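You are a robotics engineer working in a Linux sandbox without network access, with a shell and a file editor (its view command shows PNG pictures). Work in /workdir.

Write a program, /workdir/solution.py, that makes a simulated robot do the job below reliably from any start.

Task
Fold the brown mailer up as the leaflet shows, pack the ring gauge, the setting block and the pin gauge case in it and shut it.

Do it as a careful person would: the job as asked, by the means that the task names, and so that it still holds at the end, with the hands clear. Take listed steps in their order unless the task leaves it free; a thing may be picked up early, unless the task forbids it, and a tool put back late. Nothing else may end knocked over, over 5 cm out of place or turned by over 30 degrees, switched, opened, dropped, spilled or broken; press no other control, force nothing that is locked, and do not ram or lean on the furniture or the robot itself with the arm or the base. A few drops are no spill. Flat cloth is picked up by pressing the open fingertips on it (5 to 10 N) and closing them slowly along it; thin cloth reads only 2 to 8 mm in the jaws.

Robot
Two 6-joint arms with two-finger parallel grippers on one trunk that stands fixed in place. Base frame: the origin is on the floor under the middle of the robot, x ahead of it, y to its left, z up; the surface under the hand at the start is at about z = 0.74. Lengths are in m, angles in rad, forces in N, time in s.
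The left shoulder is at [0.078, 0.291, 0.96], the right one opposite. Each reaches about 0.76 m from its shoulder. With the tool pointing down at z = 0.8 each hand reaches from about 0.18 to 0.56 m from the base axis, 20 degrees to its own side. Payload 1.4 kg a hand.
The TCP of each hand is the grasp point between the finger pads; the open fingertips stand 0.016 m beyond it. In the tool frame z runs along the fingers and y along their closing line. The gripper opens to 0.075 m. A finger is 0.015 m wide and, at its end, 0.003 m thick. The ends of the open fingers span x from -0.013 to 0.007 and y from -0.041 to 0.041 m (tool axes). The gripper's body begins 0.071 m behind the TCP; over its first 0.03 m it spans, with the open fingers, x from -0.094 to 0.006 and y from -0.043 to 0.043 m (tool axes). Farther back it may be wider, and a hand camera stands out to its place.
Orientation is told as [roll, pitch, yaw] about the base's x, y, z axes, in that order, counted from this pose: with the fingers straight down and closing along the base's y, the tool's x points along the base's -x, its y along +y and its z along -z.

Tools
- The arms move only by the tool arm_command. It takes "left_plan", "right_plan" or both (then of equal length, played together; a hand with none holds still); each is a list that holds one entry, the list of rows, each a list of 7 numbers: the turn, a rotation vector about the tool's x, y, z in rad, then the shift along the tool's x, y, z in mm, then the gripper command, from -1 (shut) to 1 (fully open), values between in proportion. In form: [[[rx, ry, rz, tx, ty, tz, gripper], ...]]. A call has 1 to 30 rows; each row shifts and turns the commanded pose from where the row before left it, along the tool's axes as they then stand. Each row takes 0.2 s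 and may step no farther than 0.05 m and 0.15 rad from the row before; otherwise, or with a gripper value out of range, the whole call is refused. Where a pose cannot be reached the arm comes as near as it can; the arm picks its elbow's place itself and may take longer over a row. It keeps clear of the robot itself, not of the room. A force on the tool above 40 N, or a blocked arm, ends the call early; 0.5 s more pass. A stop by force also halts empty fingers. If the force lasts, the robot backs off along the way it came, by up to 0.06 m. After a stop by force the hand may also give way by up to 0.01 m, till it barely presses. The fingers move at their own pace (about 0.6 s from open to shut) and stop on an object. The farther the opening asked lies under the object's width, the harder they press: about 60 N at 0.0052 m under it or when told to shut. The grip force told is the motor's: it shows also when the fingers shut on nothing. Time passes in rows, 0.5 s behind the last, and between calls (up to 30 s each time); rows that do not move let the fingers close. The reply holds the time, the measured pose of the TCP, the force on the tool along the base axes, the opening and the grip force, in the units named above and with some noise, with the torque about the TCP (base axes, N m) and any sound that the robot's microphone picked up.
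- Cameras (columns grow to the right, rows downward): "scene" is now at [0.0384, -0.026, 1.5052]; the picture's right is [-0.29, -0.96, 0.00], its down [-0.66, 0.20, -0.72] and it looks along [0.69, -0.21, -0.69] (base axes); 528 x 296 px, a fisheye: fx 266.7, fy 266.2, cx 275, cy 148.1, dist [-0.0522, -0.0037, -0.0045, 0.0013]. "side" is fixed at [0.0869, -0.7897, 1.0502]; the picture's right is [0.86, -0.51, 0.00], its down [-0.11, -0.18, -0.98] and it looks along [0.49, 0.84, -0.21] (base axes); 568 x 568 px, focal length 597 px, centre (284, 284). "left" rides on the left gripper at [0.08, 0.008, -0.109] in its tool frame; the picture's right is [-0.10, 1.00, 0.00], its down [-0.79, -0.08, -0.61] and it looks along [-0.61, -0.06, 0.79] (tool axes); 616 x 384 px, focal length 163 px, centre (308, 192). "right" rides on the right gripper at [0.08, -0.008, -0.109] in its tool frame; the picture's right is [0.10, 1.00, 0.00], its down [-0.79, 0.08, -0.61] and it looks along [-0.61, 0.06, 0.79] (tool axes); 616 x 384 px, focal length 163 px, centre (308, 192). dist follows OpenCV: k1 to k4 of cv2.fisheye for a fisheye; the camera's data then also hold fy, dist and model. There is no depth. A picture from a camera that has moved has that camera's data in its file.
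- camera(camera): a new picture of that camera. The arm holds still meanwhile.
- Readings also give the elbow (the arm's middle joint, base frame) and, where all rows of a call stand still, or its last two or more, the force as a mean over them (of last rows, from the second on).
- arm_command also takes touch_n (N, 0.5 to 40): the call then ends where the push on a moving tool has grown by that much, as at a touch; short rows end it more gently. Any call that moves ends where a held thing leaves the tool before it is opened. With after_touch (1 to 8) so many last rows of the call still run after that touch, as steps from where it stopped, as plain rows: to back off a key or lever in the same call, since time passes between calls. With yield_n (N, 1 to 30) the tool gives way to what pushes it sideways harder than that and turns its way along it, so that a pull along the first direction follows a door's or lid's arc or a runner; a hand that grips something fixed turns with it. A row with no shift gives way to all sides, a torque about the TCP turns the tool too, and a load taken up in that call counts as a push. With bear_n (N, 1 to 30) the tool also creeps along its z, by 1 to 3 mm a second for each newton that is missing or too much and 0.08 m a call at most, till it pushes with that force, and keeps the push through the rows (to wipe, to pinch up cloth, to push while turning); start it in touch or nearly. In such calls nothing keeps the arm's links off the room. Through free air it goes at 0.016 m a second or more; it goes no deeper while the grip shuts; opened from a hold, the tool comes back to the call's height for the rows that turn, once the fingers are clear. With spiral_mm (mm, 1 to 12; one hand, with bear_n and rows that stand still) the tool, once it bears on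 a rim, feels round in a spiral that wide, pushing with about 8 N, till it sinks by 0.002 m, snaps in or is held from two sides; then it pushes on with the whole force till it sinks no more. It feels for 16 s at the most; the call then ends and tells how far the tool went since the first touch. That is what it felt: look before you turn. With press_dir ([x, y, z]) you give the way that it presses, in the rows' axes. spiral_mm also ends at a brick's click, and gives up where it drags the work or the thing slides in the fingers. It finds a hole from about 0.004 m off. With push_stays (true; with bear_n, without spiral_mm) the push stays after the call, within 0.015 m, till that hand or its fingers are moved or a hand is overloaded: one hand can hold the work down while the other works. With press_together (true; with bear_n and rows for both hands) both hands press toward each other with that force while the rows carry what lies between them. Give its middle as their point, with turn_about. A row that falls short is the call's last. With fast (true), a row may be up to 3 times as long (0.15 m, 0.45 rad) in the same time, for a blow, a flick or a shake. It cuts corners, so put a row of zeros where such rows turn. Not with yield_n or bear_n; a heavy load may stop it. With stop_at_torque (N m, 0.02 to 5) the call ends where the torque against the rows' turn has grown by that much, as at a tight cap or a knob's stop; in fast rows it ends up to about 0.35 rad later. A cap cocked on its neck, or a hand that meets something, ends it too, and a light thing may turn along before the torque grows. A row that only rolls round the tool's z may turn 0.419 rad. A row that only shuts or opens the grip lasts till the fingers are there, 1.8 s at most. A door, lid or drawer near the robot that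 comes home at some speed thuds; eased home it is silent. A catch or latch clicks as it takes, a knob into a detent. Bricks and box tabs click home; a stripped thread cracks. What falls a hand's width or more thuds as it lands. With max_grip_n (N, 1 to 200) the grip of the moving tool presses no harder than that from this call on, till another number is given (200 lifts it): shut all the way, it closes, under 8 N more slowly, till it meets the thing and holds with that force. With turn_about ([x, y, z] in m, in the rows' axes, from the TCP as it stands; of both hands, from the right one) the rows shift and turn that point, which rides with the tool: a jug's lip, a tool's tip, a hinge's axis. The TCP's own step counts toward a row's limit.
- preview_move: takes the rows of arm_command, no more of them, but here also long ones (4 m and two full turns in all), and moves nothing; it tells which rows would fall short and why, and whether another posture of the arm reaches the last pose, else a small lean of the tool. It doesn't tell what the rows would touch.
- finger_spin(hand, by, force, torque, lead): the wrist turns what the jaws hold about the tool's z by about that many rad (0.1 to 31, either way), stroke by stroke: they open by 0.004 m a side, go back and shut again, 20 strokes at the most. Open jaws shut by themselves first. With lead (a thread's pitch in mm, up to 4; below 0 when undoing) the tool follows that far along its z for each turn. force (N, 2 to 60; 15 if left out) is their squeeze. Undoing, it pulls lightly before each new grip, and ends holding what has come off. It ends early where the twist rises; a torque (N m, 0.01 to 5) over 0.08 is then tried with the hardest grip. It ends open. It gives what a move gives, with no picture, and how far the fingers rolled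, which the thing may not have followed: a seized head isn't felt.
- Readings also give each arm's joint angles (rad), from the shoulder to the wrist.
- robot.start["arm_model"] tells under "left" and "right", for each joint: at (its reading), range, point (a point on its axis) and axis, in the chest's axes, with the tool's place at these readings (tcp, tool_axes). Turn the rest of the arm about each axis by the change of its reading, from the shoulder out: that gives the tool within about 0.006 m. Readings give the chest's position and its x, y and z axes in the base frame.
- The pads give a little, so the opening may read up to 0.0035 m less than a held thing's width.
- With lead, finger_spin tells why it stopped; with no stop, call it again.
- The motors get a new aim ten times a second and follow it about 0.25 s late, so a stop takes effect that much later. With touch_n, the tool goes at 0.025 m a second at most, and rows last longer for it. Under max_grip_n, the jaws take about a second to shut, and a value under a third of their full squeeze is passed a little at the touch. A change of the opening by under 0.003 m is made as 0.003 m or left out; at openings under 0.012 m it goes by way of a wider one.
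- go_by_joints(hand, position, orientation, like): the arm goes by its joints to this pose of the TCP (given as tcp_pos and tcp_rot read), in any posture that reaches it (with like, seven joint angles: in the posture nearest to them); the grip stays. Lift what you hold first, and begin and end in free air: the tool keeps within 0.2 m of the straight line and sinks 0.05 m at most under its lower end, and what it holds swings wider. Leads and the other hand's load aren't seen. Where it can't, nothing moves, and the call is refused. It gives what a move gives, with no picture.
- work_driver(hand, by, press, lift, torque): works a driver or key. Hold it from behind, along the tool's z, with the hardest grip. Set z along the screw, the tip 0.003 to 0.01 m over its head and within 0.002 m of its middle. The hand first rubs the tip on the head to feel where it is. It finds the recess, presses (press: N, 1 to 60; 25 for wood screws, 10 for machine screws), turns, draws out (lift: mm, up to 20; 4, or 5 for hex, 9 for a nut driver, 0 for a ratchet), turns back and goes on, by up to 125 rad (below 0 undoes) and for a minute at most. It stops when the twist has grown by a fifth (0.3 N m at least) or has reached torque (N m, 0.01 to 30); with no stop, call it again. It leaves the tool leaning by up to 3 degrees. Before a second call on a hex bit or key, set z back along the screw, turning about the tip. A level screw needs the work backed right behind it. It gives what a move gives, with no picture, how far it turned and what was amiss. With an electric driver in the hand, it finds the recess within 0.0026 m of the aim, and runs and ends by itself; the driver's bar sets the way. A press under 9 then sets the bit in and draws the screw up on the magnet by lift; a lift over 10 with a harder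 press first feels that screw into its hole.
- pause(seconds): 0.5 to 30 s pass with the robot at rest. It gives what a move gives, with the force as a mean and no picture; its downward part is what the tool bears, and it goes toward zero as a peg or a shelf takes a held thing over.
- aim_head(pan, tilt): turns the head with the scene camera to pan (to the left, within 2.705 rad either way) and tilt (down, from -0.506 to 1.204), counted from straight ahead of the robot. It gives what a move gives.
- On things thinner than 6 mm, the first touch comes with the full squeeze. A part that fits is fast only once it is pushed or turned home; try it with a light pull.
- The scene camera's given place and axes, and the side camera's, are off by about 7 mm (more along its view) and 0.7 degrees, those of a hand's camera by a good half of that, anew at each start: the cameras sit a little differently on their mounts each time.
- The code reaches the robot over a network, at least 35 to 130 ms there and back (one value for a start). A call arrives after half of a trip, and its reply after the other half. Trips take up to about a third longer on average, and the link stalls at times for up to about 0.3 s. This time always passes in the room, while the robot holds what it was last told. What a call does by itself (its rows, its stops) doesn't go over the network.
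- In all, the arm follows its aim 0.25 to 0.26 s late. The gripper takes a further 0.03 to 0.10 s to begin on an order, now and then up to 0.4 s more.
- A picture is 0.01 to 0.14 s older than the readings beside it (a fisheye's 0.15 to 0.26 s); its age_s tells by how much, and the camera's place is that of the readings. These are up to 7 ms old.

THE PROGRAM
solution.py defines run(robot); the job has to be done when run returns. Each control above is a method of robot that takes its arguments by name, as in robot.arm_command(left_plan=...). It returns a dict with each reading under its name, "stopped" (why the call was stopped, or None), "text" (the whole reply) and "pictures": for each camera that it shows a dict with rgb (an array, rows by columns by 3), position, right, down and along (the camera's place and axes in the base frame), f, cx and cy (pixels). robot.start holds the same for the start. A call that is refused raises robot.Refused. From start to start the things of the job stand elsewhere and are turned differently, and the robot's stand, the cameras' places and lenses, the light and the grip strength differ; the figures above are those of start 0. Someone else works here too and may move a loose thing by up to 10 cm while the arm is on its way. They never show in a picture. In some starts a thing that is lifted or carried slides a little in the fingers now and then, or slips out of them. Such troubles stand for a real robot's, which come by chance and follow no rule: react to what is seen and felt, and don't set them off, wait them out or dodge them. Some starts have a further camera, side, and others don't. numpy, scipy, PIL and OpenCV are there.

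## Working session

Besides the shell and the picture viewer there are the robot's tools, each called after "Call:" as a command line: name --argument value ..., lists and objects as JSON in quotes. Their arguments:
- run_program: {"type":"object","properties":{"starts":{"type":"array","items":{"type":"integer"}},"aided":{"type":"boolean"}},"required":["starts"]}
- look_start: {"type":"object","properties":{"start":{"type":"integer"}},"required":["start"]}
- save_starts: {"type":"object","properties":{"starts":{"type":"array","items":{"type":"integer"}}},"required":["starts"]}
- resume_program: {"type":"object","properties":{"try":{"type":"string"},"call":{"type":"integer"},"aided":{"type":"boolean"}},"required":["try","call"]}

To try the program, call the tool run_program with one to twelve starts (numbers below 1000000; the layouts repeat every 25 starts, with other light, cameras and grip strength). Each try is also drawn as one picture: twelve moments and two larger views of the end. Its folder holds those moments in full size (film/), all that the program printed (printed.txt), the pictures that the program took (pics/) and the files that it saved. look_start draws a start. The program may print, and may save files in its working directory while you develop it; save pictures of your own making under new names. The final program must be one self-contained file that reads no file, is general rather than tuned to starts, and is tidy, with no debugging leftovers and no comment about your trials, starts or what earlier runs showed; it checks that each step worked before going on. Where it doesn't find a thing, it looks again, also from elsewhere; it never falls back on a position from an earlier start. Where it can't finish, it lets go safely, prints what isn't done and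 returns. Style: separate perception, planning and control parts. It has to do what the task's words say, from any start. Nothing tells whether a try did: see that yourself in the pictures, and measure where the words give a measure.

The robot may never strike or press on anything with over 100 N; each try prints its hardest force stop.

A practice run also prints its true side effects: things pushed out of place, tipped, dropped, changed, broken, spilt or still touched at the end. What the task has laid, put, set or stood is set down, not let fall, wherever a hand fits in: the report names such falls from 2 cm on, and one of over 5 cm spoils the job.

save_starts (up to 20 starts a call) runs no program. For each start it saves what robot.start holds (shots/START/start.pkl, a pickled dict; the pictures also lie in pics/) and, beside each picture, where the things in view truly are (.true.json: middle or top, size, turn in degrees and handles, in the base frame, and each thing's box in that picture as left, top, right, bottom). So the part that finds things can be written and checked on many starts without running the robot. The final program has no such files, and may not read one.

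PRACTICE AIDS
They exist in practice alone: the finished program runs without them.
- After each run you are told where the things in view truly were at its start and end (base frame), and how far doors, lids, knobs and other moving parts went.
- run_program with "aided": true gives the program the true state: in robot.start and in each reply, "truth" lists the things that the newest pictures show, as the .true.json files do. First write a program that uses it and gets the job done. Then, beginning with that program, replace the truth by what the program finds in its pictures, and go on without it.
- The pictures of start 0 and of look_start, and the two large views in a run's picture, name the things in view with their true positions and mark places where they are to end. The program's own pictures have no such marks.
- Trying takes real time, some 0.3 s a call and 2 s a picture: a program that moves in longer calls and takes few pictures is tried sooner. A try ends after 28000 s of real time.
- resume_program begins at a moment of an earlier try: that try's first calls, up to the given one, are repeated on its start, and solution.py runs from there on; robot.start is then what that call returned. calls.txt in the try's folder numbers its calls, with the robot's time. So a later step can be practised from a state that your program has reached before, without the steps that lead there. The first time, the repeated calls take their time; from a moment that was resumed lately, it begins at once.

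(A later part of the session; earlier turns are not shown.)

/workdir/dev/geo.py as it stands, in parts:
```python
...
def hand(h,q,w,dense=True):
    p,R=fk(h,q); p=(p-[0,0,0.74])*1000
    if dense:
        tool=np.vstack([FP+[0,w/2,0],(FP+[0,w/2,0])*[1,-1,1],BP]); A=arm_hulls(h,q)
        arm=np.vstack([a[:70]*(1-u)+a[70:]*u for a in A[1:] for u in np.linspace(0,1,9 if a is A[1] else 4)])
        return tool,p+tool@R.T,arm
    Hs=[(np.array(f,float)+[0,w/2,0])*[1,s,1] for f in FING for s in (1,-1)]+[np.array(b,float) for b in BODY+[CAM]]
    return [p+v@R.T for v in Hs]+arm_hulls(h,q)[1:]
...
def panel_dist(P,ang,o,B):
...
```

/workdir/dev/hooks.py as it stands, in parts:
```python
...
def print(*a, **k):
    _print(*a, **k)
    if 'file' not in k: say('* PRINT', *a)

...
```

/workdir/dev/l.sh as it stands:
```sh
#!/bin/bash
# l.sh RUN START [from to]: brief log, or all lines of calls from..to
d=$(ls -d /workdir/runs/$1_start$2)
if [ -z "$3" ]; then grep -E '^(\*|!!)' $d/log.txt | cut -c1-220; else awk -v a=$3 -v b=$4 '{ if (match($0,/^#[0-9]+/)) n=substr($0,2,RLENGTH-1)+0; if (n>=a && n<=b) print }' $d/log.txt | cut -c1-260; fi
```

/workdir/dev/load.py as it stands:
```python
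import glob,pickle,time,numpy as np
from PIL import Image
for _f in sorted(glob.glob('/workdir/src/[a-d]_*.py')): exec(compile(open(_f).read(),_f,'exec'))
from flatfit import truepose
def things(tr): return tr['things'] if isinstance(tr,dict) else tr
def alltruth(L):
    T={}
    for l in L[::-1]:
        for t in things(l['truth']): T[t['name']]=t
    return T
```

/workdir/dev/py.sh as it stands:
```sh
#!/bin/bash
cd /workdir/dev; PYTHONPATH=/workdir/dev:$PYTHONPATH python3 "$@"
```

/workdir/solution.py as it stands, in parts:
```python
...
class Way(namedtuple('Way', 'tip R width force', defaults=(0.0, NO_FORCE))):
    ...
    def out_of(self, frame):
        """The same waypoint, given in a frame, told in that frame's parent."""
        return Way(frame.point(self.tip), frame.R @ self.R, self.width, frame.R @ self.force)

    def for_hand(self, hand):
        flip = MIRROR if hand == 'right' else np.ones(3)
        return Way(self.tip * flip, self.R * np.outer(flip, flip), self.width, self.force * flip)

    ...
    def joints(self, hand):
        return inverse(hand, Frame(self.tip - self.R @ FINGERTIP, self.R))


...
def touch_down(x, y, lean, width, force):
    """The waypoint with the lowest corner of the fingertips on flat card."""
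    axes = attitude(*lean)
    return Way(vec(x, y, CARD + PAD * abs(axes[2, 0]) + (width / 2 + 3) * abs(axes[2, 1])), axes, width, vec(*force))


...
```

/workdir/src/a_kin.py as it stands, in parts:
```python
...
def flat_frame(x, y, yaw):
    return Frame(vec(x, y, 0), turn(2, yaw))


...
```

```bash
cd /workdir; for k in 2 0 18; do echo "--- $k"; dev/l.sh 076 $k; done; dev/l.sh 076 0 72 90
```

```text
--- 2
* == find the mailer (resume at 0; 0 s real)
* blank (386 34 3) bench (248 736 -570 570) places (375 0 0) (403 0 0) (375 0 0) offsets (0 0 0 2 2 -1) (2 -1 1 -2 2 0)
* == clear the gauges out of the way (resume at 42; 67 s real)
* locate pin gauge case (513 -370 76) err (-1 2 0)
* locate ring gauge (713 373 0) err (-6 -3 -76)
* locate setting block (528 278 150) err (0 -1 0)
* locate setting block (536 366 7) err (-1 -2 -3)
* look #64 1s box (386 34 3) err(1 0 0)
* == raise the back wall (resume at 64; 95 s real)
* look #74 1s box (382 6 0) err(0 2 0)
* look #84 2s box (382 4 0) err(0 1 0)
* look #94 1s box (382 4 0) err(0 1 0)
* look #104 1s box (381 3 0) err(0 1 0)
* look #116 2s box (381 4 0) err(0 1 0) Lw=16/15
* look #119 1s box (381 4 0) err(0 2 0)
!! #126 ['the right forearm leant on something, up to 4 N']
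!! #127 ['the right forearm leant on something, up to 4 N']
* look #131 3s box (383 3 -1) err(-1 2 0) B=36/37 Lid=1/2? Lw=21/25?
* look #134 1s box (383 3 -1) err(-2 2 0)
* look #145 2s box (372 7 2) err(-1 2 0) B=54/57? Lid=0/1?
* == raise the front wall (resume at 145; 262 s real)
* look #148 1s box (373 7 2) err(-1 1 0)
* look #158 1s box (394 2 2) err(2 2 0)
* look #168 1s box (395 2 2) err(2 2 0)
* look #178 1s box (395 2 2) err(1 1 0)
* look #188 1s box (398 2 2) err(2 0 0)
* PRINT Trying again: the finger slipped off the card
* look #202 2s box (398 1 2) err(1 1 0) F=3/1?
* look #214 2s box (398 1 2) err(2 0 0) F=6/4
* look #224 2s box (398 1 2) err(0 2 0) F=45/44
* look #227 1s box (397 1 2) err(1 3 0)
* look #237 1s box (384 -2 0) err(-1 2 0)
* look #247 1s box (382 -1 0) err(0 2 -1)
* look #257 1s box (382 -1 0) err(0 2 -1)
* look #267 1s box (382 -1 0) err(0 2 -1)
* PRINT Could not raise the front wall: the folds stay at 
* end 271 F=44 B=50 Lfe=0 Lo=0 Lt=0 Li=0 Rfe=1 Rbe=-1 Ro=0 Rt=0 Ri=1 Lbe=0 Lw=19 Lid=0 T=-1 Rw=-6
--- 0
* == find the mailer (resume at 0; 0 s real)
* blank (398 -35 21) bench (248 736 -581 526) places (375 0 0) (403 0 0) (375 0 0) offsets (1 -2 3 -3 -1 -2) (-1 0 1 3 0 0)
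* == clear the gauges out of the way (resume at 42; 65 s real)
* locate pin gauge case (608 -311 56) err (-2 2 -2)
* locate ring gauge (524 312 0) err (0 -3 12)
* locate setting block (338 314 139) err (1 -1 3)
* locate setting block (360 384 16) err (1 -1 -1)
* locate ring gauge (563 319 0) err (-3 -1 10)
* look #78 1s box (398 -35 21) err(3 2 0)
* == raise the back wall (resume at 78; 115 s real)
* look #88 1s box (391 -12 7) err(3 0 1)
* look #98 1s box (389 -8 4) err(2 1 1)
* look #108 1s box (387 -7 3) err(3 0 0)
* look #118 1s box (386 -6 3) err(4 -1 0)
* PRINT Could not raise the back wall: the folds stay at 
* end 124 F=0 B=-0 Lfe=0 Lbe=0 Lo=-0 Lt=0 Li=-0 Rfe=0 Ro=-0 Rt=0 Ri=-0 Lw=0 Rbe=0 Lid=-0 T=-0 Rw=0
--- 18
* == find the mailer (resume at 0; 0 s real)
* blank (240 29 -5) bench (208 572 -574 582) places (237 0 0) (375 0 0) (375 0 0) offsets (-1 -1 2 3 1 4) (0 -2 2 -1 -2 0)
* == clear the gauges out of the way (resume at 42; 69 s real)
* locate pin gauge case (434 -370 40) err (-2 -1 1)
* locate ring gauge (430 210 0) err (-3 -4 1)
* locate setting block (364 272 113) err (-1 -1 2)
* locate setting block (422 351 98) err (-1 -1 0)
!! #65 ['stopped in row 16 (left hand): the held thing left the tool; the commanded pose is now the measured one']
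* PRINT Trying again: a gauge slipped out of the fingers
* locate setting block (431 364 -1) err (0 -1 -3)
* locate ring gauge (510 418 0) err (-3 -7 -14)
* look #85 1s box (240 29 -5) err(2 1 0)
* == raise the back wall (resume at 85; 129 s real)
* look #95 1s box (245 2 -2) err(0 0 0)
* look #105 1s box (245 2 -2) err(0 0 0)
* look #115 1s box (245 2 -2) err(0 0 0)
* look #125 1s box (245 2 -2) err(0 0 0)
* PRINT Could not raise the back wall: the folds stay at 
* end 131 B=0 Lbe=0 Lo=0 Lt=0 Li=-0 Lw=0 Rbe=0 Ro=-0 Rt=0 Ri=-0 Rw=0 Lfe=0 F=0 Lid=-0 T=-0 Rfe=0
#72 | l2 (291 268 10) e(-3 2 -7) F(2 0 1) w50   >> ring=(566 320 0 -9 0)
#73 | l8 (287 270 5) e(0 -2 -1) F(4 -1 1) w75
#74 | l11 (287 270 110) e(-3 0 -3) F(4 0 0) w75
#75 | l9 (109 365 265) e(-3 1 0) F(2 0 2) w0 | r9 (-137 -280 265) e(-1 -2 0) F(-1 -1 -1) w0
* locate ring gauge (563 319 0) err (-3 -1 10)
#77 | l16 (0 240 120) e(-4 2 -4) F(0 0 1) w69 | r16 (0 -240 120) e(1 0 -1) F(-2 0 0) w70
* look #78 1s box (398 -35 21) err(3 2 0)
* == raise the back wall (resume at 78; 115 s real)
#79 | l12 (20 135 10) e(-3 3 -2) F(1 -1 2) w0 | r12 (20 -135 10) e(-4 0 -1) F(-1 0 2) w0
#80 | l2 (20 135 5) e(-6 5 -1) F(1 0 8) w0 | r2 (20 -135 5) e(-6 1 -1) F(1 0 8) w0
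#81 | l3 (34 139 5) e(-17 3 -1) F(-4 0 6) w0 | r3 (10 -127 5) e(4 -6 0) F(4 0 3) w0
#82 | l5 (54 147 5) e(-20 0 -1) F(-4 -1 5) w0 | r5 (-11 -111 5) e(9 -9 1) F(3 0 2) w0   >> box=(398 -28 17)
#83 | l5 (68 155 5) e(-19 -3 -1) F(-4 -1 5) w0 | r5 (-32 -97 5) e(10 -8 1) F(3 1 2) w0   >> box=(395 -19 12)
#84 | l4 (77 162 5) e(-15 -3 0) F(-2 0 4) w0 | r4 (-48 -84 5) e(9 -8 1) F(3 0 2) w0   >> box=(391 -12 8)
#85 | l1 (74 163 5) e(-12 -4 -1) F(0 -2 5) w0 | r1 (-47 -84 5) e(8 -7 1) F(2 0 1) w0
#86 | l11 (61 159 95) e(-3 -2 1) F(0 0 -2) w0 | r11 (-39 -92 96) e(0 -4 0) F(0 0 -2) w0   >> box=(391 -12 7)
#87 | l6 (0 240 120) e(-4 1 0) F(4 -1 0) w70 | r6 (0 -240 120) e(-2 -1 -1) F(0 1 -1) w70
* look #88 1s box (391 -12 7) err(3 0 1)
#89 | l9 (20 135 10) e(-5 2 -2) F(0 0 1) w0 | r9 (20 -135 10) e(-3 0 -4) F(-2 -1 2) w0
#90 | l2 (20 135 5) e(-6 4 -1) F(1 0 7) w0 | r2 (20 -135 5) e(-4 0 -1) F(-4 -2 9) w0
```

```bash
cd /workdir; grep -ln "drag" dev/old/*.py; grep -n "def drag" -A22 dev/old/exp1[3-9].py dev/old/lib2.py | cut -c1-260 | head -70; dev/l.sh 076 0 90 118;  dev/l.sh 076 18 86 106
```

```text
dev/old/lib2.py
dev/old/lib2.py:3:def drag(c,goal,x=0,y=130,out=10):
dev/old/lib2.py-4-    c.tag='drag'
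dev/old/lib2.py-5-    c.move(**{h:[W(h,x,y,60,160,out),W(h,x,y,8,160,out)] for h in SIDE})
dev/old/lib2.py-6-    way={h:W(h,x,y,3,160,out,F=(0,0,-4)) for h in SIDE}
dev/old/lib2.py-7-    c.move(10,**{h:[way[h]] for h in SIDE})
dev/old/lib2.py-8-    t0={h:c.tip(h) for h in SIDE}; old=c.frame; c.frame=goal; c.move(6,**{h:[way[h]] for h in SIDE})
dev/old/lib2.py-9-    for k in range(3):
dev/old/lib2.py-10-        miss={h:(t0[h]-c.tip(h))*[1,1,0] for h in SIDE}
dev/old/lib2.py-11-        if max(np.linalg.norm(m) for m in miss.values())<3: break
dev/old/lib2.py-12-        way={h:way[h]._replace(tip=way[h].tip+miss[h]) for h in SIDE}; c.move(4,**{h:[way[h]] for h in SIDE})
dev/old/lib2.py-13-    c.move(10,**{h:[W(h,x,y,3,160,out,F=(0,0,-4)),W(h,x,y,8,160,out),W(h,x,y,50,160,out)] for h in SIDE})
dev/old/lib2.py-14-    c.reframe()
dev/old/lib2.py-15-def arcx(h,hinge,u,y,th,r,cam,out,back,Ft=0,Fr=0,w=0,dz=0):
dev/old/lib2.py-16-    n=vec(-u*sin(th),0,cos(th)); e=vec(u*cos(th),0,sin(th)); p=vec(hinge,y,1.4+dz)+r*e-np.interp(th,[0,60,120,180],[1.4,4,3,1.4])*n
dev/old/lib2.py-17-    return W(h,*p,cam,out,back,w,n*Ft-e*Fr)
dev/old/lib2.py-18-def I(t,*tab): return np.interp(t,tab[0::2],tab[1::2])
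dev/old/lib2.py-19-def low(way):
dev/old/lib2.py-20-    R=way.R; return way._replace(tip=way.tip+[0,0,7*abs(R[2,0])+(way.width/2+3)*abs(R[2,1])])
dev/old/lib2.py-21-def hold(c,h,x,y,cam,out,back=0,N=12,via=[],Fc=(0,0),w=0,z=45):
dev/old/lib2.py-22-    c.move(**{h:via+[W(h,x,y,z,cam,out,back,w),low(W(h,x,y,8,cam,out,back,w))]})
dev/old/lib2.py-23-    c.move(10,**{h:[low(W(h,x,y,3,cam,out,back,w,F=(0,0,-N))),low(W(h,x,y,3,cam,out,back,w,F=(*Fc,-N)))]})
dev/old/lib2.py-24-def unhold(c,h,up=(0,0,50)):
dev/old/lib2.py-25-    a=c.aim(h); c.move(15,**{h:[a._replace(force=vec(0,0,0)),a._replace(force=vec(0,0,0),tip=a.tip+[0,0,8]),a._replace(force=vec(0,0,0),tip=a.tip+up)]})
#90 | l2 (20 135 5) e(-6 4 -1) F(1 0 7) w0 | r2 (20 -135 5) e(-4 0 -1) F(-4 -2 9) w0
#91 | l1 (25 135 5) e(-10 5 -1) F(-5 0 7) w0 | r1 (16 -132 5) e(0 -2 0) F(2 0 5) w0
#92 | l2 (30 136 5) e(-15 4 -1) F(-4 -1 6) w0 | r2 (5 -127 5) e(11 -6 1) F(4 -1 2) w0
#93 | l3 (35 139 5) e(-17 2 -1) F(-5 -1 8) w0 | r3 (-12 -120 5) e(11 -6 1) F(4 1 2) w0   >> box=(389 -11 6)
#94 | l2 (38 143 5) e(-17 0 -1) F(-3 0 6) w0 | r2 (-22 -116 5) e(10 -6 1) F(3 1 0) w0   >> box=(387 -9 5)
#95 | l1 (38 145 5) e(-17 -2 -1) F(-3 -2 5) w0 | r1 (-22 -116 5) e(10 -6 1) F(2 0 1) w0   >> box=(389 -8 4)
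#96 | l11 (21 143 95) e(-3 -1 2) F(1 0 -2) w0 | r11 (-12 -122 96) e(1 -3 1) F(0 2 -1) w0
#97 | l6 (0 240 120) e(-4 0 -2) F(2 1 0) w70 | r6 (0 -240 120) e(-1 -1 -2) F(4 0 -1) w70
* look #98 1s box (389 -8 4) err(2 1 1)
#99 | l9 (20 135 10) e(-4 1 -2) F(1 0 2) w0 | r9 (20 -135 10) e(-3 -1 -3) F(0 0 2) w0
#100 | l2 (20 135 5) e(-7 3 -1) F(-2 0 7) w0 | r2 (20 -135 5) e(-4 -1 -1) F(0 -1 7) w0
#101 | l1 (24 134 5) e(-10 5 -1) F(-4 1 5) w0 | r1 (18 -132 5) e(-2 -3 0) F(2 -1 8) w0
#102 | l2 (27 134 5) e(-12 6 -1) F(-3 1 6) w0 | r2 (11 -128 5) e(4 -6 0) F(5 -1 8) w0
#103 | l2 (29 135 5) e(-14 5 -1) F(-4 0 8) w0 | r2 (0 -124 5) e(10 -7 1) F(4 1 0) w0   >> box=(388 -8 4)
#104 | l2 (30 137 5) e(-14 3 -1) F(-3 0 6) w0 | r2 (-10 -120 5) e(11 -8 1) F(3 -1 2) w0   >> box=(387 -8 4)
#105 | l1 (30 139 5) e(-15 2 -1) F(-4 0 6) w0 | r1 (-13 -120 5) e(10 -7 1) F(3 0 1) w0   >> box=(387 -7 3)
#106 | l11 (16 141 94) e(-2 -1 1) F(-1 1 -1) w0 | r11 (-2 -127 96) e(1 -3 0) F(0 -1 -1) w0
#107 | l6 (0 240 120) e(-5 -1 -1) F(3 -1 0) w70 | r6 (0 -240 120) e(-1 -1 -1) F(1 0 0) w70
* look #108 1s box (387 -7 3) err(3 0 0)
#109 | l9 (20 135 10) e(-6 1 -3) F(-1 0 1) w0 | r9 (20 -135 10) e(-4 -1 -2) F(2 0 0) w0
#110 | l2 (20 135 5) e(-7 2 -1) F(-1 1 8) w0 | r2 (20 -135 5) e(-5 -3 -1) F(-3 -1 8) w0
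#111 | l1 (24 135 5) e(-10 4 -1) F(-5 -1 6) w0 | r1 (20 -131 5) e(-5 -5 -1) F(-4 -3 8) w0
#112 | l1 (27 135 5) e(-12 3 -1) F(-4 -1 7) w0 | r1 (16 -127 5) e(-2 -8 0) F(2 -1 7) w0
#113 | l2 (28 136 5) e(-13 2 -1) F(-4 0 6) w0 | r2 (9 -123 5) e(5 -12 1) F(3 -1 3) w0
#114 | l2 (28 139 5) e(-12 1 -1) F(-2 -2 6) w0 | r2 (-1 -118 5) e(9 -11 1) F(4 -1 1) w0   >> box=(386 -6 3)
#115 | l1 (28 140 5) e(-12 -1 -1) F(1 -3 8) w0 | r1 (-6 -118 5) e(11 -9 1) F(3 1 1) w0
#116 | l11 (16 140 95) e(-3 -1 1) F(0 0 -1) w0 | r11 (5 -127 96) e(2 -3 2) F(0 0 -1) w0
#117 | l6 (0 240 120) e(-6 -1 -1) F(4 1 0) w70 | r6 (0 -240 120) e(-1 -1 0) F(3 0 0) w70
* look #118 1s box (386 -6 3) err(4 -1 0)
* PRINT Could not raise the back wall: the folds stay at 
#86 | l10 (20 135 10) e(-4 2 -2) F(0 0 2) w0 | r10 (20 -135 10) e(-2 -2 -3) F(0 0 1) w0
#87 | l2 (20 135 5) e(-6 3 -1) F(-2 1 9) w0 | r2 (20 -135 5) e(-4 -4 -1) F(-2 -1 10) w0
#88 | l2 (22 126 5) e(-7 12 -1) F(-1 4 11) w0 | r2 (26 -139 5) e(-9 -1 -1) F(-2 0 9) w0
#89 | l3 (20 111 5) e(-5 23 -1) F(-2 6 13) w0 | r3 (33 -147 5) e(-12 5 -1) F(-1 2 5) w0   >> box=(242 26 -4)
#90 | l4 (16 94 5) e(1 28 -1) F(-1 6 9) w0 | r4 (39 -159 5) e(-11 6 -1) F(1 2 6) w0   >> box=(245 16 -3)
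#91 | l2 (8 85 5) e(7 24 0) F(1 3 8) w0 | r2 (41 -168 5) e(-9 3 0) F(3 3 1) w0   >> box=(246 5 -2)
#92 | l1 (3 86 5) e(9 21 0) F(3 2 5) w0 | r1 (40 -166 5) e(-8 1 -1) F(0 1 3) w0   >> box=(245 2 -2)
#93 | l11 (12 106 96) e(1 0 2) F(-2 0 -2) w0 | r11 (32 -165 95) e(-1 1 2) F(1 0 -2) w0
#94 | l6 (0 240 120) e(-2 -1 -1) F(2 0 -1) w70 | r6 (0 -240 120) e(-3 1 -1) F(0 2 -1) w70
* look #95 1s box (245 2 -2) err(0 0 0)
#96 | l9 (20 135 10) e(-4 2 -2) F(1 0 2) w0 | r9 (20 -135 10) e(-3 -2 -3) F(0 -1 2) w0
#97 | l2 (20 135 5) e(-5 3 0) F(-1 0 11) w0 | r2 (20 -135 5) e(-5 -4 -2) F(-1 -1 10) w0
#98 | l1 (21 132 5) e(-6 5 0) F(-2 4 8) w0 | r1 (23 -132 5) e(-7 -6 -1) F(-4 -2 9) w0
#99 | l1 (20 130 5) e(-5 7 0) F(-2 3 10) w0 | r1 (25 -130 5) e(-9 -8 -1) F(-4 -3 11) w0
#100 | l1 (16 127 5) e(-1 10 0) F(-1 3 12) w0 | r1 (26 -128 5) e(-10 -10 -1) F(-2 -3 11) w0
#101 | l2 (10 124 5) e(5 12 1) F(4 2 6) w0 | r2 (27 -127 5) e(-11 -11 -1) F(-2 -3 11) w0
#102 | l1 (4 122 5) e(11 14 0) F(3 3 6) w0 | r1 (28 -126 5) e(-12 -12 -1) F(-4 -4 12) w0
#103 | l11 (15 135 96) e(1 0 2) F(1 0 -2) w0 | r11 (16 -138 94) e(2 -2 2) F(-2 0 -2) w0
#104 | l6 (0 240 120) e(-3 0 -1) F(2 0 0) w70 | r6 (0 -240 120) e(-2 0 0) F(2 2 0) w70
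* look #105 1s box (245 2 -2) err(0 0 0)
#106 | l9 (20 135 10) e(-4 2 -2) F(-1 1 2) w0 | r9 (20 -135 10) e(-3 -2 -3) F(0 0 1) w0
```

```bash
cd /workdir; dev/l.sh 076 2 105 147;  dev/l.sh 076 2 189 224; sed -n 1,60p dev/old/exp_walls.py | cut -c1-250
```

```text
#105 | r15 (190 -5 13) e(-2 0 -2) F(0 0 2) w0
#106 | r5 (190 -5 8) e(-4 0 -1) F(-4 -5 17) w0
#107 | l12 (150 190 100) e(-1 0 0) F(-6 2 -1) w70
#108 | l5 (203 131 15) e(-1 -1 1) F(-1 1 2) w70
#109 | l15 (203 123 7) e(-4 -4 2) F(-7 8 3) w70   >> box=(381 4 0)
#110 | l7 (203 115 45) e(-3 3 -9) F(7 6 -1) w70   >> Lw=17
#111 | l7 (203 95 72) e(-3 16 -16) F(3 5 2) w70   >> Lw=36
#112 | l15 (203 127 93) e(-1 0 -2) F(0 -1 -1) w70   >> Lw=15
#113 | l12 (0 240 120) e(-1 0 1) F(5 0 0) w70
* look #116 2s box (381 4 0) err(0 1 0) Lw=16/15
#117 | r9 (190 -6 58) e(2 1 1) F(0 0 -2) w0
#118 | r13 (0 -240 120) e(-2 -1 0) F(3 0 -1) w70
* look #119 1s box (381 4 0) err(0 2 0)
#120 | r13 (0 10 11) e(-3 -1 -3) F(1 -2 5) w0
#121 | r7 (0 10 6) e(-4 -4 -1) F(-2 -3 22) w0
#122 | l16 (200 185 30) e(-1 0 2) F(-9 -2 1) w0
#123 | l9 (200 122 7) e(3 14 -1) F(0 4 1) w0   >> Lw=21
#124 | l7 (199 82 22) e(3 13 -5) F(9 4 -4) w0   >> B=3 Lw=50 Lid=1 box=(382 4 0)
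#125 | l30 (77 70 136) e(2 5 -7) F(7 1 -1) w0   >> B=85 Lw=24 Lid=4 box=(383 3 -1)
#126 | l4 (53 70 136) e(22 6 -7) F(11 1 -1) w0   >> B=90 Lid=-2 T=-2
!! #126 ['the right forearm leant on something, up to 4 N']
#127 | l12 (176 70 78) e(4 2 8) F(-4 1 2) w0   >> B=49 Lw=25 Lid=2 T=-1
!! #127 ['the right forearm leant on something, up to 4 N']
#128 | l20 (0 240 120) e(-1 1 1) F(4 1 0) w70   >> B=37
* look #131 3s box (383 3 -1) err(-1 2 0) B=36/37 Lid=1/2? Lw=21/25?
#132 | r10 (-2 11 56) e(0 1 -1) F(1 -1 -1) w0   >> Lid=0
#133 | r11 (0 -240 120) e(-5 -2 -3) F(-1 0 -1) w70   >> Lw=24
* look #134 1s box (383 3 -1) err(-2 2 0)
#135 | r9 (-10 -187 12) e(-3 0 -4) F(0 0 2) w64
#136 | r7 (-10 -187 7) e(-5 -2 -2) F(-1 -3 22) w64   >> Ri=1
#137 | l16 (187 205 56) e(-4 0 0) F(-6 -2 2) w0
#138 | l9 (187 70 56) e(1 9 0) F(-4 2 1) w0   >> B=28 Rfe=1 Ro=1 Rt=-1 Lw=47 box=(383 3 -1)t1
#139 | l30 (54 32 165) e(2 3 -3) F(5 0 0) w0   >> B=95 Lo=-1 Rbe=-3 Ro=2 Rt=5 Ri=5 Lw=18 Lid=3 box=(383 0 -1)t12
#140 | l13 (-31 30 138) e(-2 2 -2) F(4 1 -1) w0   >> B=121 Rbe=-1 Ro=0 Rt=-1 Ri=1 Lid=5 Rw=-6 box=(372 6 2)
#141 | l17 (152 70 104) e(3 0 3) F(3 0 -1) w0   >> B=57 Lid=1
#142 | l20 (0 240 120) e(0 1 1) F(3 1 0) w70   >> Lo=0 Lw=19 box=(372 7 2)
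* look #145 2s box (372 7 2) err(-1 2 0) B=54/57? Lid=0/1?
* == raise the front wall (resume at 145; 262 s real)
#146 | r10 (-9 -190 57) e(2 4 2) F(0 -1 -1) w64   >> box=(373 7 2)
#147 | r6 (0 -240 120) e(1 -1 1) F(0 1 -2) w70
* look #148 1s box (373 7 2) err(-1 1 0)
#189 | r13 (5 0 12) e(-3 -1 -2) F(-2 0 2) w0   >> B=50 Lid=0
#190 | r7 (5 0 7) e(-5 -3 -2) F(5 -2 20) w0
#191 | l5 (-100 150 125) e(-1 0 3) F(3 0 -1) w50
#192 | l7 (-123 35 14) e(-2 1 0) F(-1 0 2) w40
#193 | l15 (-115 35 6) e(3 3 5) F(-10 2 7) w41
#194 | l8 (-106 36 44) e(34 -2 18) F(1 -2 -1) w40   >> F=1
* PRINT Trying again: the finger slipped off the card
#195 | l6 (-72 33 62) e(5 -4 5) F(-1 0 0) w52
#196 | l6 (-94 37 120) e(0 0 4) F(1 0 -2) w52
#197 | r7 (0 -3 6) e(-3 4 7) F(2 -1 4) w12
#198 | r11 (8 -31 120) e(-1 1 1) F(-2 0 -1) w12   >> box=(398 1 2)
#199 | l8 (0 240 120) e(-1 1 1) F(-3 -1 0) w71 | r8 (0 -240 120) e(0 -1 -1) F(2 0 0) w70
* look #202 2s box (398 1 2) err(1 1 0) F=3/1?
#203 | r12 (5 0 12) e(-3 0 -2) F(0 -1 2) w0
#204 | r7 (5 0 7) e(-6 -2 -2) F(4 -2 20) w0
#205 | l5 (-100 150 125) e(-1 1 3) F(0 1 0) w50
#206 | l7 (-123 35 18) e(-2 4 0) F(1 0 2) w40
#207 | l14 (-115 35 9) e(3 4 2) F(-11 2 2) w41   >> F=0
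#208 | l7 (-106 36 44) e(-2 5 -3) F(-6 -2 -3) w41   >> F=22
#209 | l21 (-45 44 67) e(25 -5 13) F(-1 2 0) w40   >> F=4
#210 | l11 (-120 45 79) e(-1 4 2) F(1 -1 -2) w40
#211 | l9 (0 240 120) e(-1 2 1) F(-5 -1 -1) w70
* look #214 2s box (398 1 2) err(2 0 0) F=6/4
#215 | l5 (-100 150 125) e(-1 1 3) F(2 -2 0) w50
#216 | l7 (-123 35 20) e(-1 3 1) F(0 0 2) w40
#217 | l14 (-115 35 11) e(3 5 1) F(-9 1 1) w41
#218 | l7 (-106 36 44) e(1 5 -1) F(-6 1 -2) w41   >> F=27
#219 | l21 (-45 44 67) e(5 -2 5) F(-5 2 -1) w40   >> F=91
#220 | l11 (-120 45 79) e(-3 6 0) F(1 0 -2) w40   >> F=44
#221 | l9 (0 240 120) e(0 2 0) F(-4 -1 -1) w70
* look #224 2s box (398 1 2) err(0 2 0) F=45/44
def wing(c):
    c.tag='wing'; H,K='right','left'
    c.move(left=[W(K,150,170,90,180,0,20)]); hold(c,H,190,5,160,35,30,Fc=(0,-3))
    for k in range(3):
        if lift_edge(c,K,203,92,65.5,20,'Lw'): break
    unhold(c,H); c.reframe()
def back(c):
    c.tag='back'; H,K='right','left'
    c.move(left=[W(K,190,190,80,180,40,15),W(K,200,185,30,180,54,10)])
    hold(c,H,-2,-10,90,30,8,N=16,via=[W(H,10,60,110,90,30,8)])
    def A(t,Ft=1):
        return arcx(K,61.5,1,70,t,I(t,0,140,90,135),180,I(t,10,58,25,66,100,60),I(t,0,10,60,5,90,0),Ft)
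    def B(t,Ft=1,Fr=0):
        return arcx(K,61.5,1,I(t,55,70,95,30),t,I(t,55,137,95,165,130,165,180,100),180,I(t,55,63,120,58,150,45,175,30),I(t,0,10,60,5,90,0),Ft,Fr)
    c.move(10,left=[W(K,200,175,7,180,54,10),W(K,200,122,7,180,54,10)]); c.move(7,left=[W(K,200,102,13,180,56,10,F=(0,-1,1)),W(K,199,82,22,180,58,10,F=(0,-1,1)),A(15,2)]); c.draw()
    for t0,t1 in [(15,50),(50,95)]:
        c.expect(B=t1); c.move(10,left=[A(t,2) for t in np.arange(t0+5,t1+1,5)])
    c.draw()
    c.expect(B=50); c.move(15,left=[A(t,0) for t in np.arange(85,34,-10)]); c.draw()
    unhold(c,H); c.reframe(); hold(c,H,0,188,90,40,0,N=16,w=70,via=[W(H,0,190,70,90,40,0,70)])
    c.expect(B=138); c.move(12,left=[B(t,I(t,50,0,100,1.5)) for t in np.arange(50,142,7)]); c.draw()
    c.expect(B=78); c.move(18,left=[B(t,0) for t in np.arange(135,64,-10)]+[W(K,125,200,150,180,55,12),W(K,110,260,150,180,45,12)]); unhold(c,H,(-30,0,40)); c.snap('side'); c.reframe()
def front(c):
    c.tag='front'; H,K='right','left'; L=73; y=35; out=5
    def P(th,r=L,Fz=0,Fr=0,Ft=0,dz=0,w=40,y=y,deep=0):
        ln=I(th,0,14,45,24,90,15,136,10); e=vec(-cos(th),0,sin(th)); n=vec(sin(th),0,cos(th)); R=attitude(K,90,out,ln)
        a=R[:,1]*np.sign(R[0,1]); p=vec(-61.5,y,dz+7*sin(out))+r*e+a*w/2+R[:,2]*deep
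        return W(K,*p,90,out,ln,w,n*Ft-e*Fr-vec(0,0,Fz))
    if c.n<8: c.move(left=[W(K,-100,150,100,90,15,7,30)]); hold(c,H,5,0,125,40,-10,N=16,Fc=(-3,0))
    gap,Fz,Fr,Ft=8,6,9,3.5
    for k in range(3):
        c.move(left=[P(0,L+gap,dz=60),P(0,L+gap,dz=8)])
        c.move(5,left=[P(0,L+gap),P(0,L+gap,Fz*0.7)]+[P(0,L+gap*(1-k),Fz*(0.7+0.3*k),Fr*k) for k in np.linspace(0,1,9)[1:]]+[P(0,L,Fz,Fr)]*2); c.draw()
        c.expect(F=30); c.move(8,left=[P(0,L,Fz/2,Fr),P(0,L,0,Fr)]+[P(t,L,0,Fr,I(t,0,0,14,Ft)) for t in np.arange(5,31,5)]); c.draw()
        if (c.tip(K)-c.aim(K).tip)[0]<22: break
        say('   SLIP'); a=c.aim(K); c.move(left=[a._replace(tip=a.tip+[0,0,30],force=vec(0,0,0))])
    else: raise Trouble('slips')
    c.expect(F=85); c.move(6,left=[P(t,L,0,I(t,30,Fr,55,5,80,0),I(t,30,3.5,70,4.5),deep=I(t,35,0,70,12),y=I(t,60,35,80,45)) for t in np.arange(35,86,5)]); c.draw()
    c.expect(F=40); c.move(10,left=[P(t,y=45,deep=12) for t in (70,60,50,40)]+[P(38,80,y=45,deep=12)])
    unhold(c,H,(0,0,20)); c.reframe(); hold(c,H,0,188,90,40,0,N=16,w=70,via=[W(H,0,190,30,90,40,0,0),W(H,0,190,30,90,40,0,70)],z=25)
    def S(t,Ft=0): return P(t,I(t,75,73,105,60),0,0,Ft,w=I(t,80,40,130,50),y=I(t,40,45,75,0),deep=I(t,75,13,105,0))
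    for dwell,n in ((0,1),(20,1),(0,2)):
        for i in range(n):
            c.quiet=dwell or i; c.expect(F=75); c.move(8,left=[S(t,I(t,35,0,80,4)) for t in np.arange(40,76,7)]); c.expect(F=137); follow(c,K,[S(t,4.2) for t in (90,105,118,128,136,136)]); c.draw(); c.quiet=False; c.see(c.reply)
            if dwell: c.wait(dwell)
            c.expect(F=70); c.move(15,left=[S(t,I(t,70,0,136,4)) for t in np.arange(130,39,-10)])
    c.move(left=[P(45,110,w=55),W(K,-100,150,130,90,15,7,70)]); unhold(c,H,(0,0,60)); c.reframe()
def experiment(c):
    c.reframe(); c.guard=25
    front(c); c.quiet=True; wing(c); c.quiet=False; back(c)
```

```bash
cd /workdir; cat > dev/clr.py <<'E'
from load import *
import geo
def ints(v): return '('+' '.join('%.0f'%(x+0.0) for x in np.round(v)+0.0)+')'
def clear(h,w,box,ang):
    w=w.for_hand(h).out_of(box); q,m=w.joints(h); t,P,A=geo.hand(h,np.radians(q),w.width); Q=np.vstack([P[t[:,2]<-12],A])
    d=geo.panel_dist(Q,ang,box.p,box.R); d={k:v for k,v in d.items() if ang.get(k) is not None or k in('Lid','T','Lw','Rw','Rbe','Lbe','Rfe','Lfe')}
    k=min(d,key=lambda k:d[k][0]) if d else None
    b=(np.hypot(np.maximum(Q[:,0]-160,0),np.maximum(np.abs(Q[:,2]-130)-25,0))+1e3*(Q[:,2]>200)).min()
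    return 'ik%.0f beam%.0f %s%.0f'%(m,b,k,d[k][0] if k else 99)
E
cat > /tmp/b.py <<'E'
from clr import *
for lean in [(90,30,4),(90,30,10),(90,30,16),(90,20,10),(70,20,10),(110,30,10)]:
    print(lean,' | '.join(clear('right',touch_down(0,-10,lean,0,(0,0,0)),flat_frame(x,y,0),{'B':95}) for x,y in [(237,0),(280,0),(330,0),(385,0),(300,-66),(385,-66)]))
E
dev/py.sh /tmp/b.py
```

```text
(90, 30, 4) ik40 beam27 T1 | ik47 beam70 T-0 | ik56 beam120 Lid-1 | ik68 beam175 T-1 | ik39 beam90 T-1 | ik58 beam175 T-0
(90, 30, 10) ik37 beam17 Lid21 | ik43 beam60 T19 | ik51 beam110 T15 | ik63 beam165 T12 | ik34 beam80 T13 | ik52 beam165 T8
(90, 30, 16) ik34 beam5 Lid31 | ik39 beam45 Lid31 | ik47 beam93 Lid31 | ik58 beam146 Lid31 | ik30 beam64 Lid31 | ik47 beam146 T29
(90, 20, 10) ik47 beam17 Lid22 | ik52 beam60 T19 | ik61 beam110 T15 | ik72 beam165 T12 | ik42 beam80 T13 | ik59 beam165 T8
(70, 20, 10) ik44 beam0 Rw22 | ik50 beam30 Rw22 | ik58 beam80 Rw22 | ik57 beam135 Rw22 | ik39 beam50 Rw22 | ik50 beam135 Rw22
(110, 30, 10) ik38 beam13 Lid-1 | ik44 beam49 Lid-1 | ik54 beam98 Lid-1 | ik66 beam153 Lid-1 | ik37 beam68 Lid-1 | ik55 beam153 Lid-1
```

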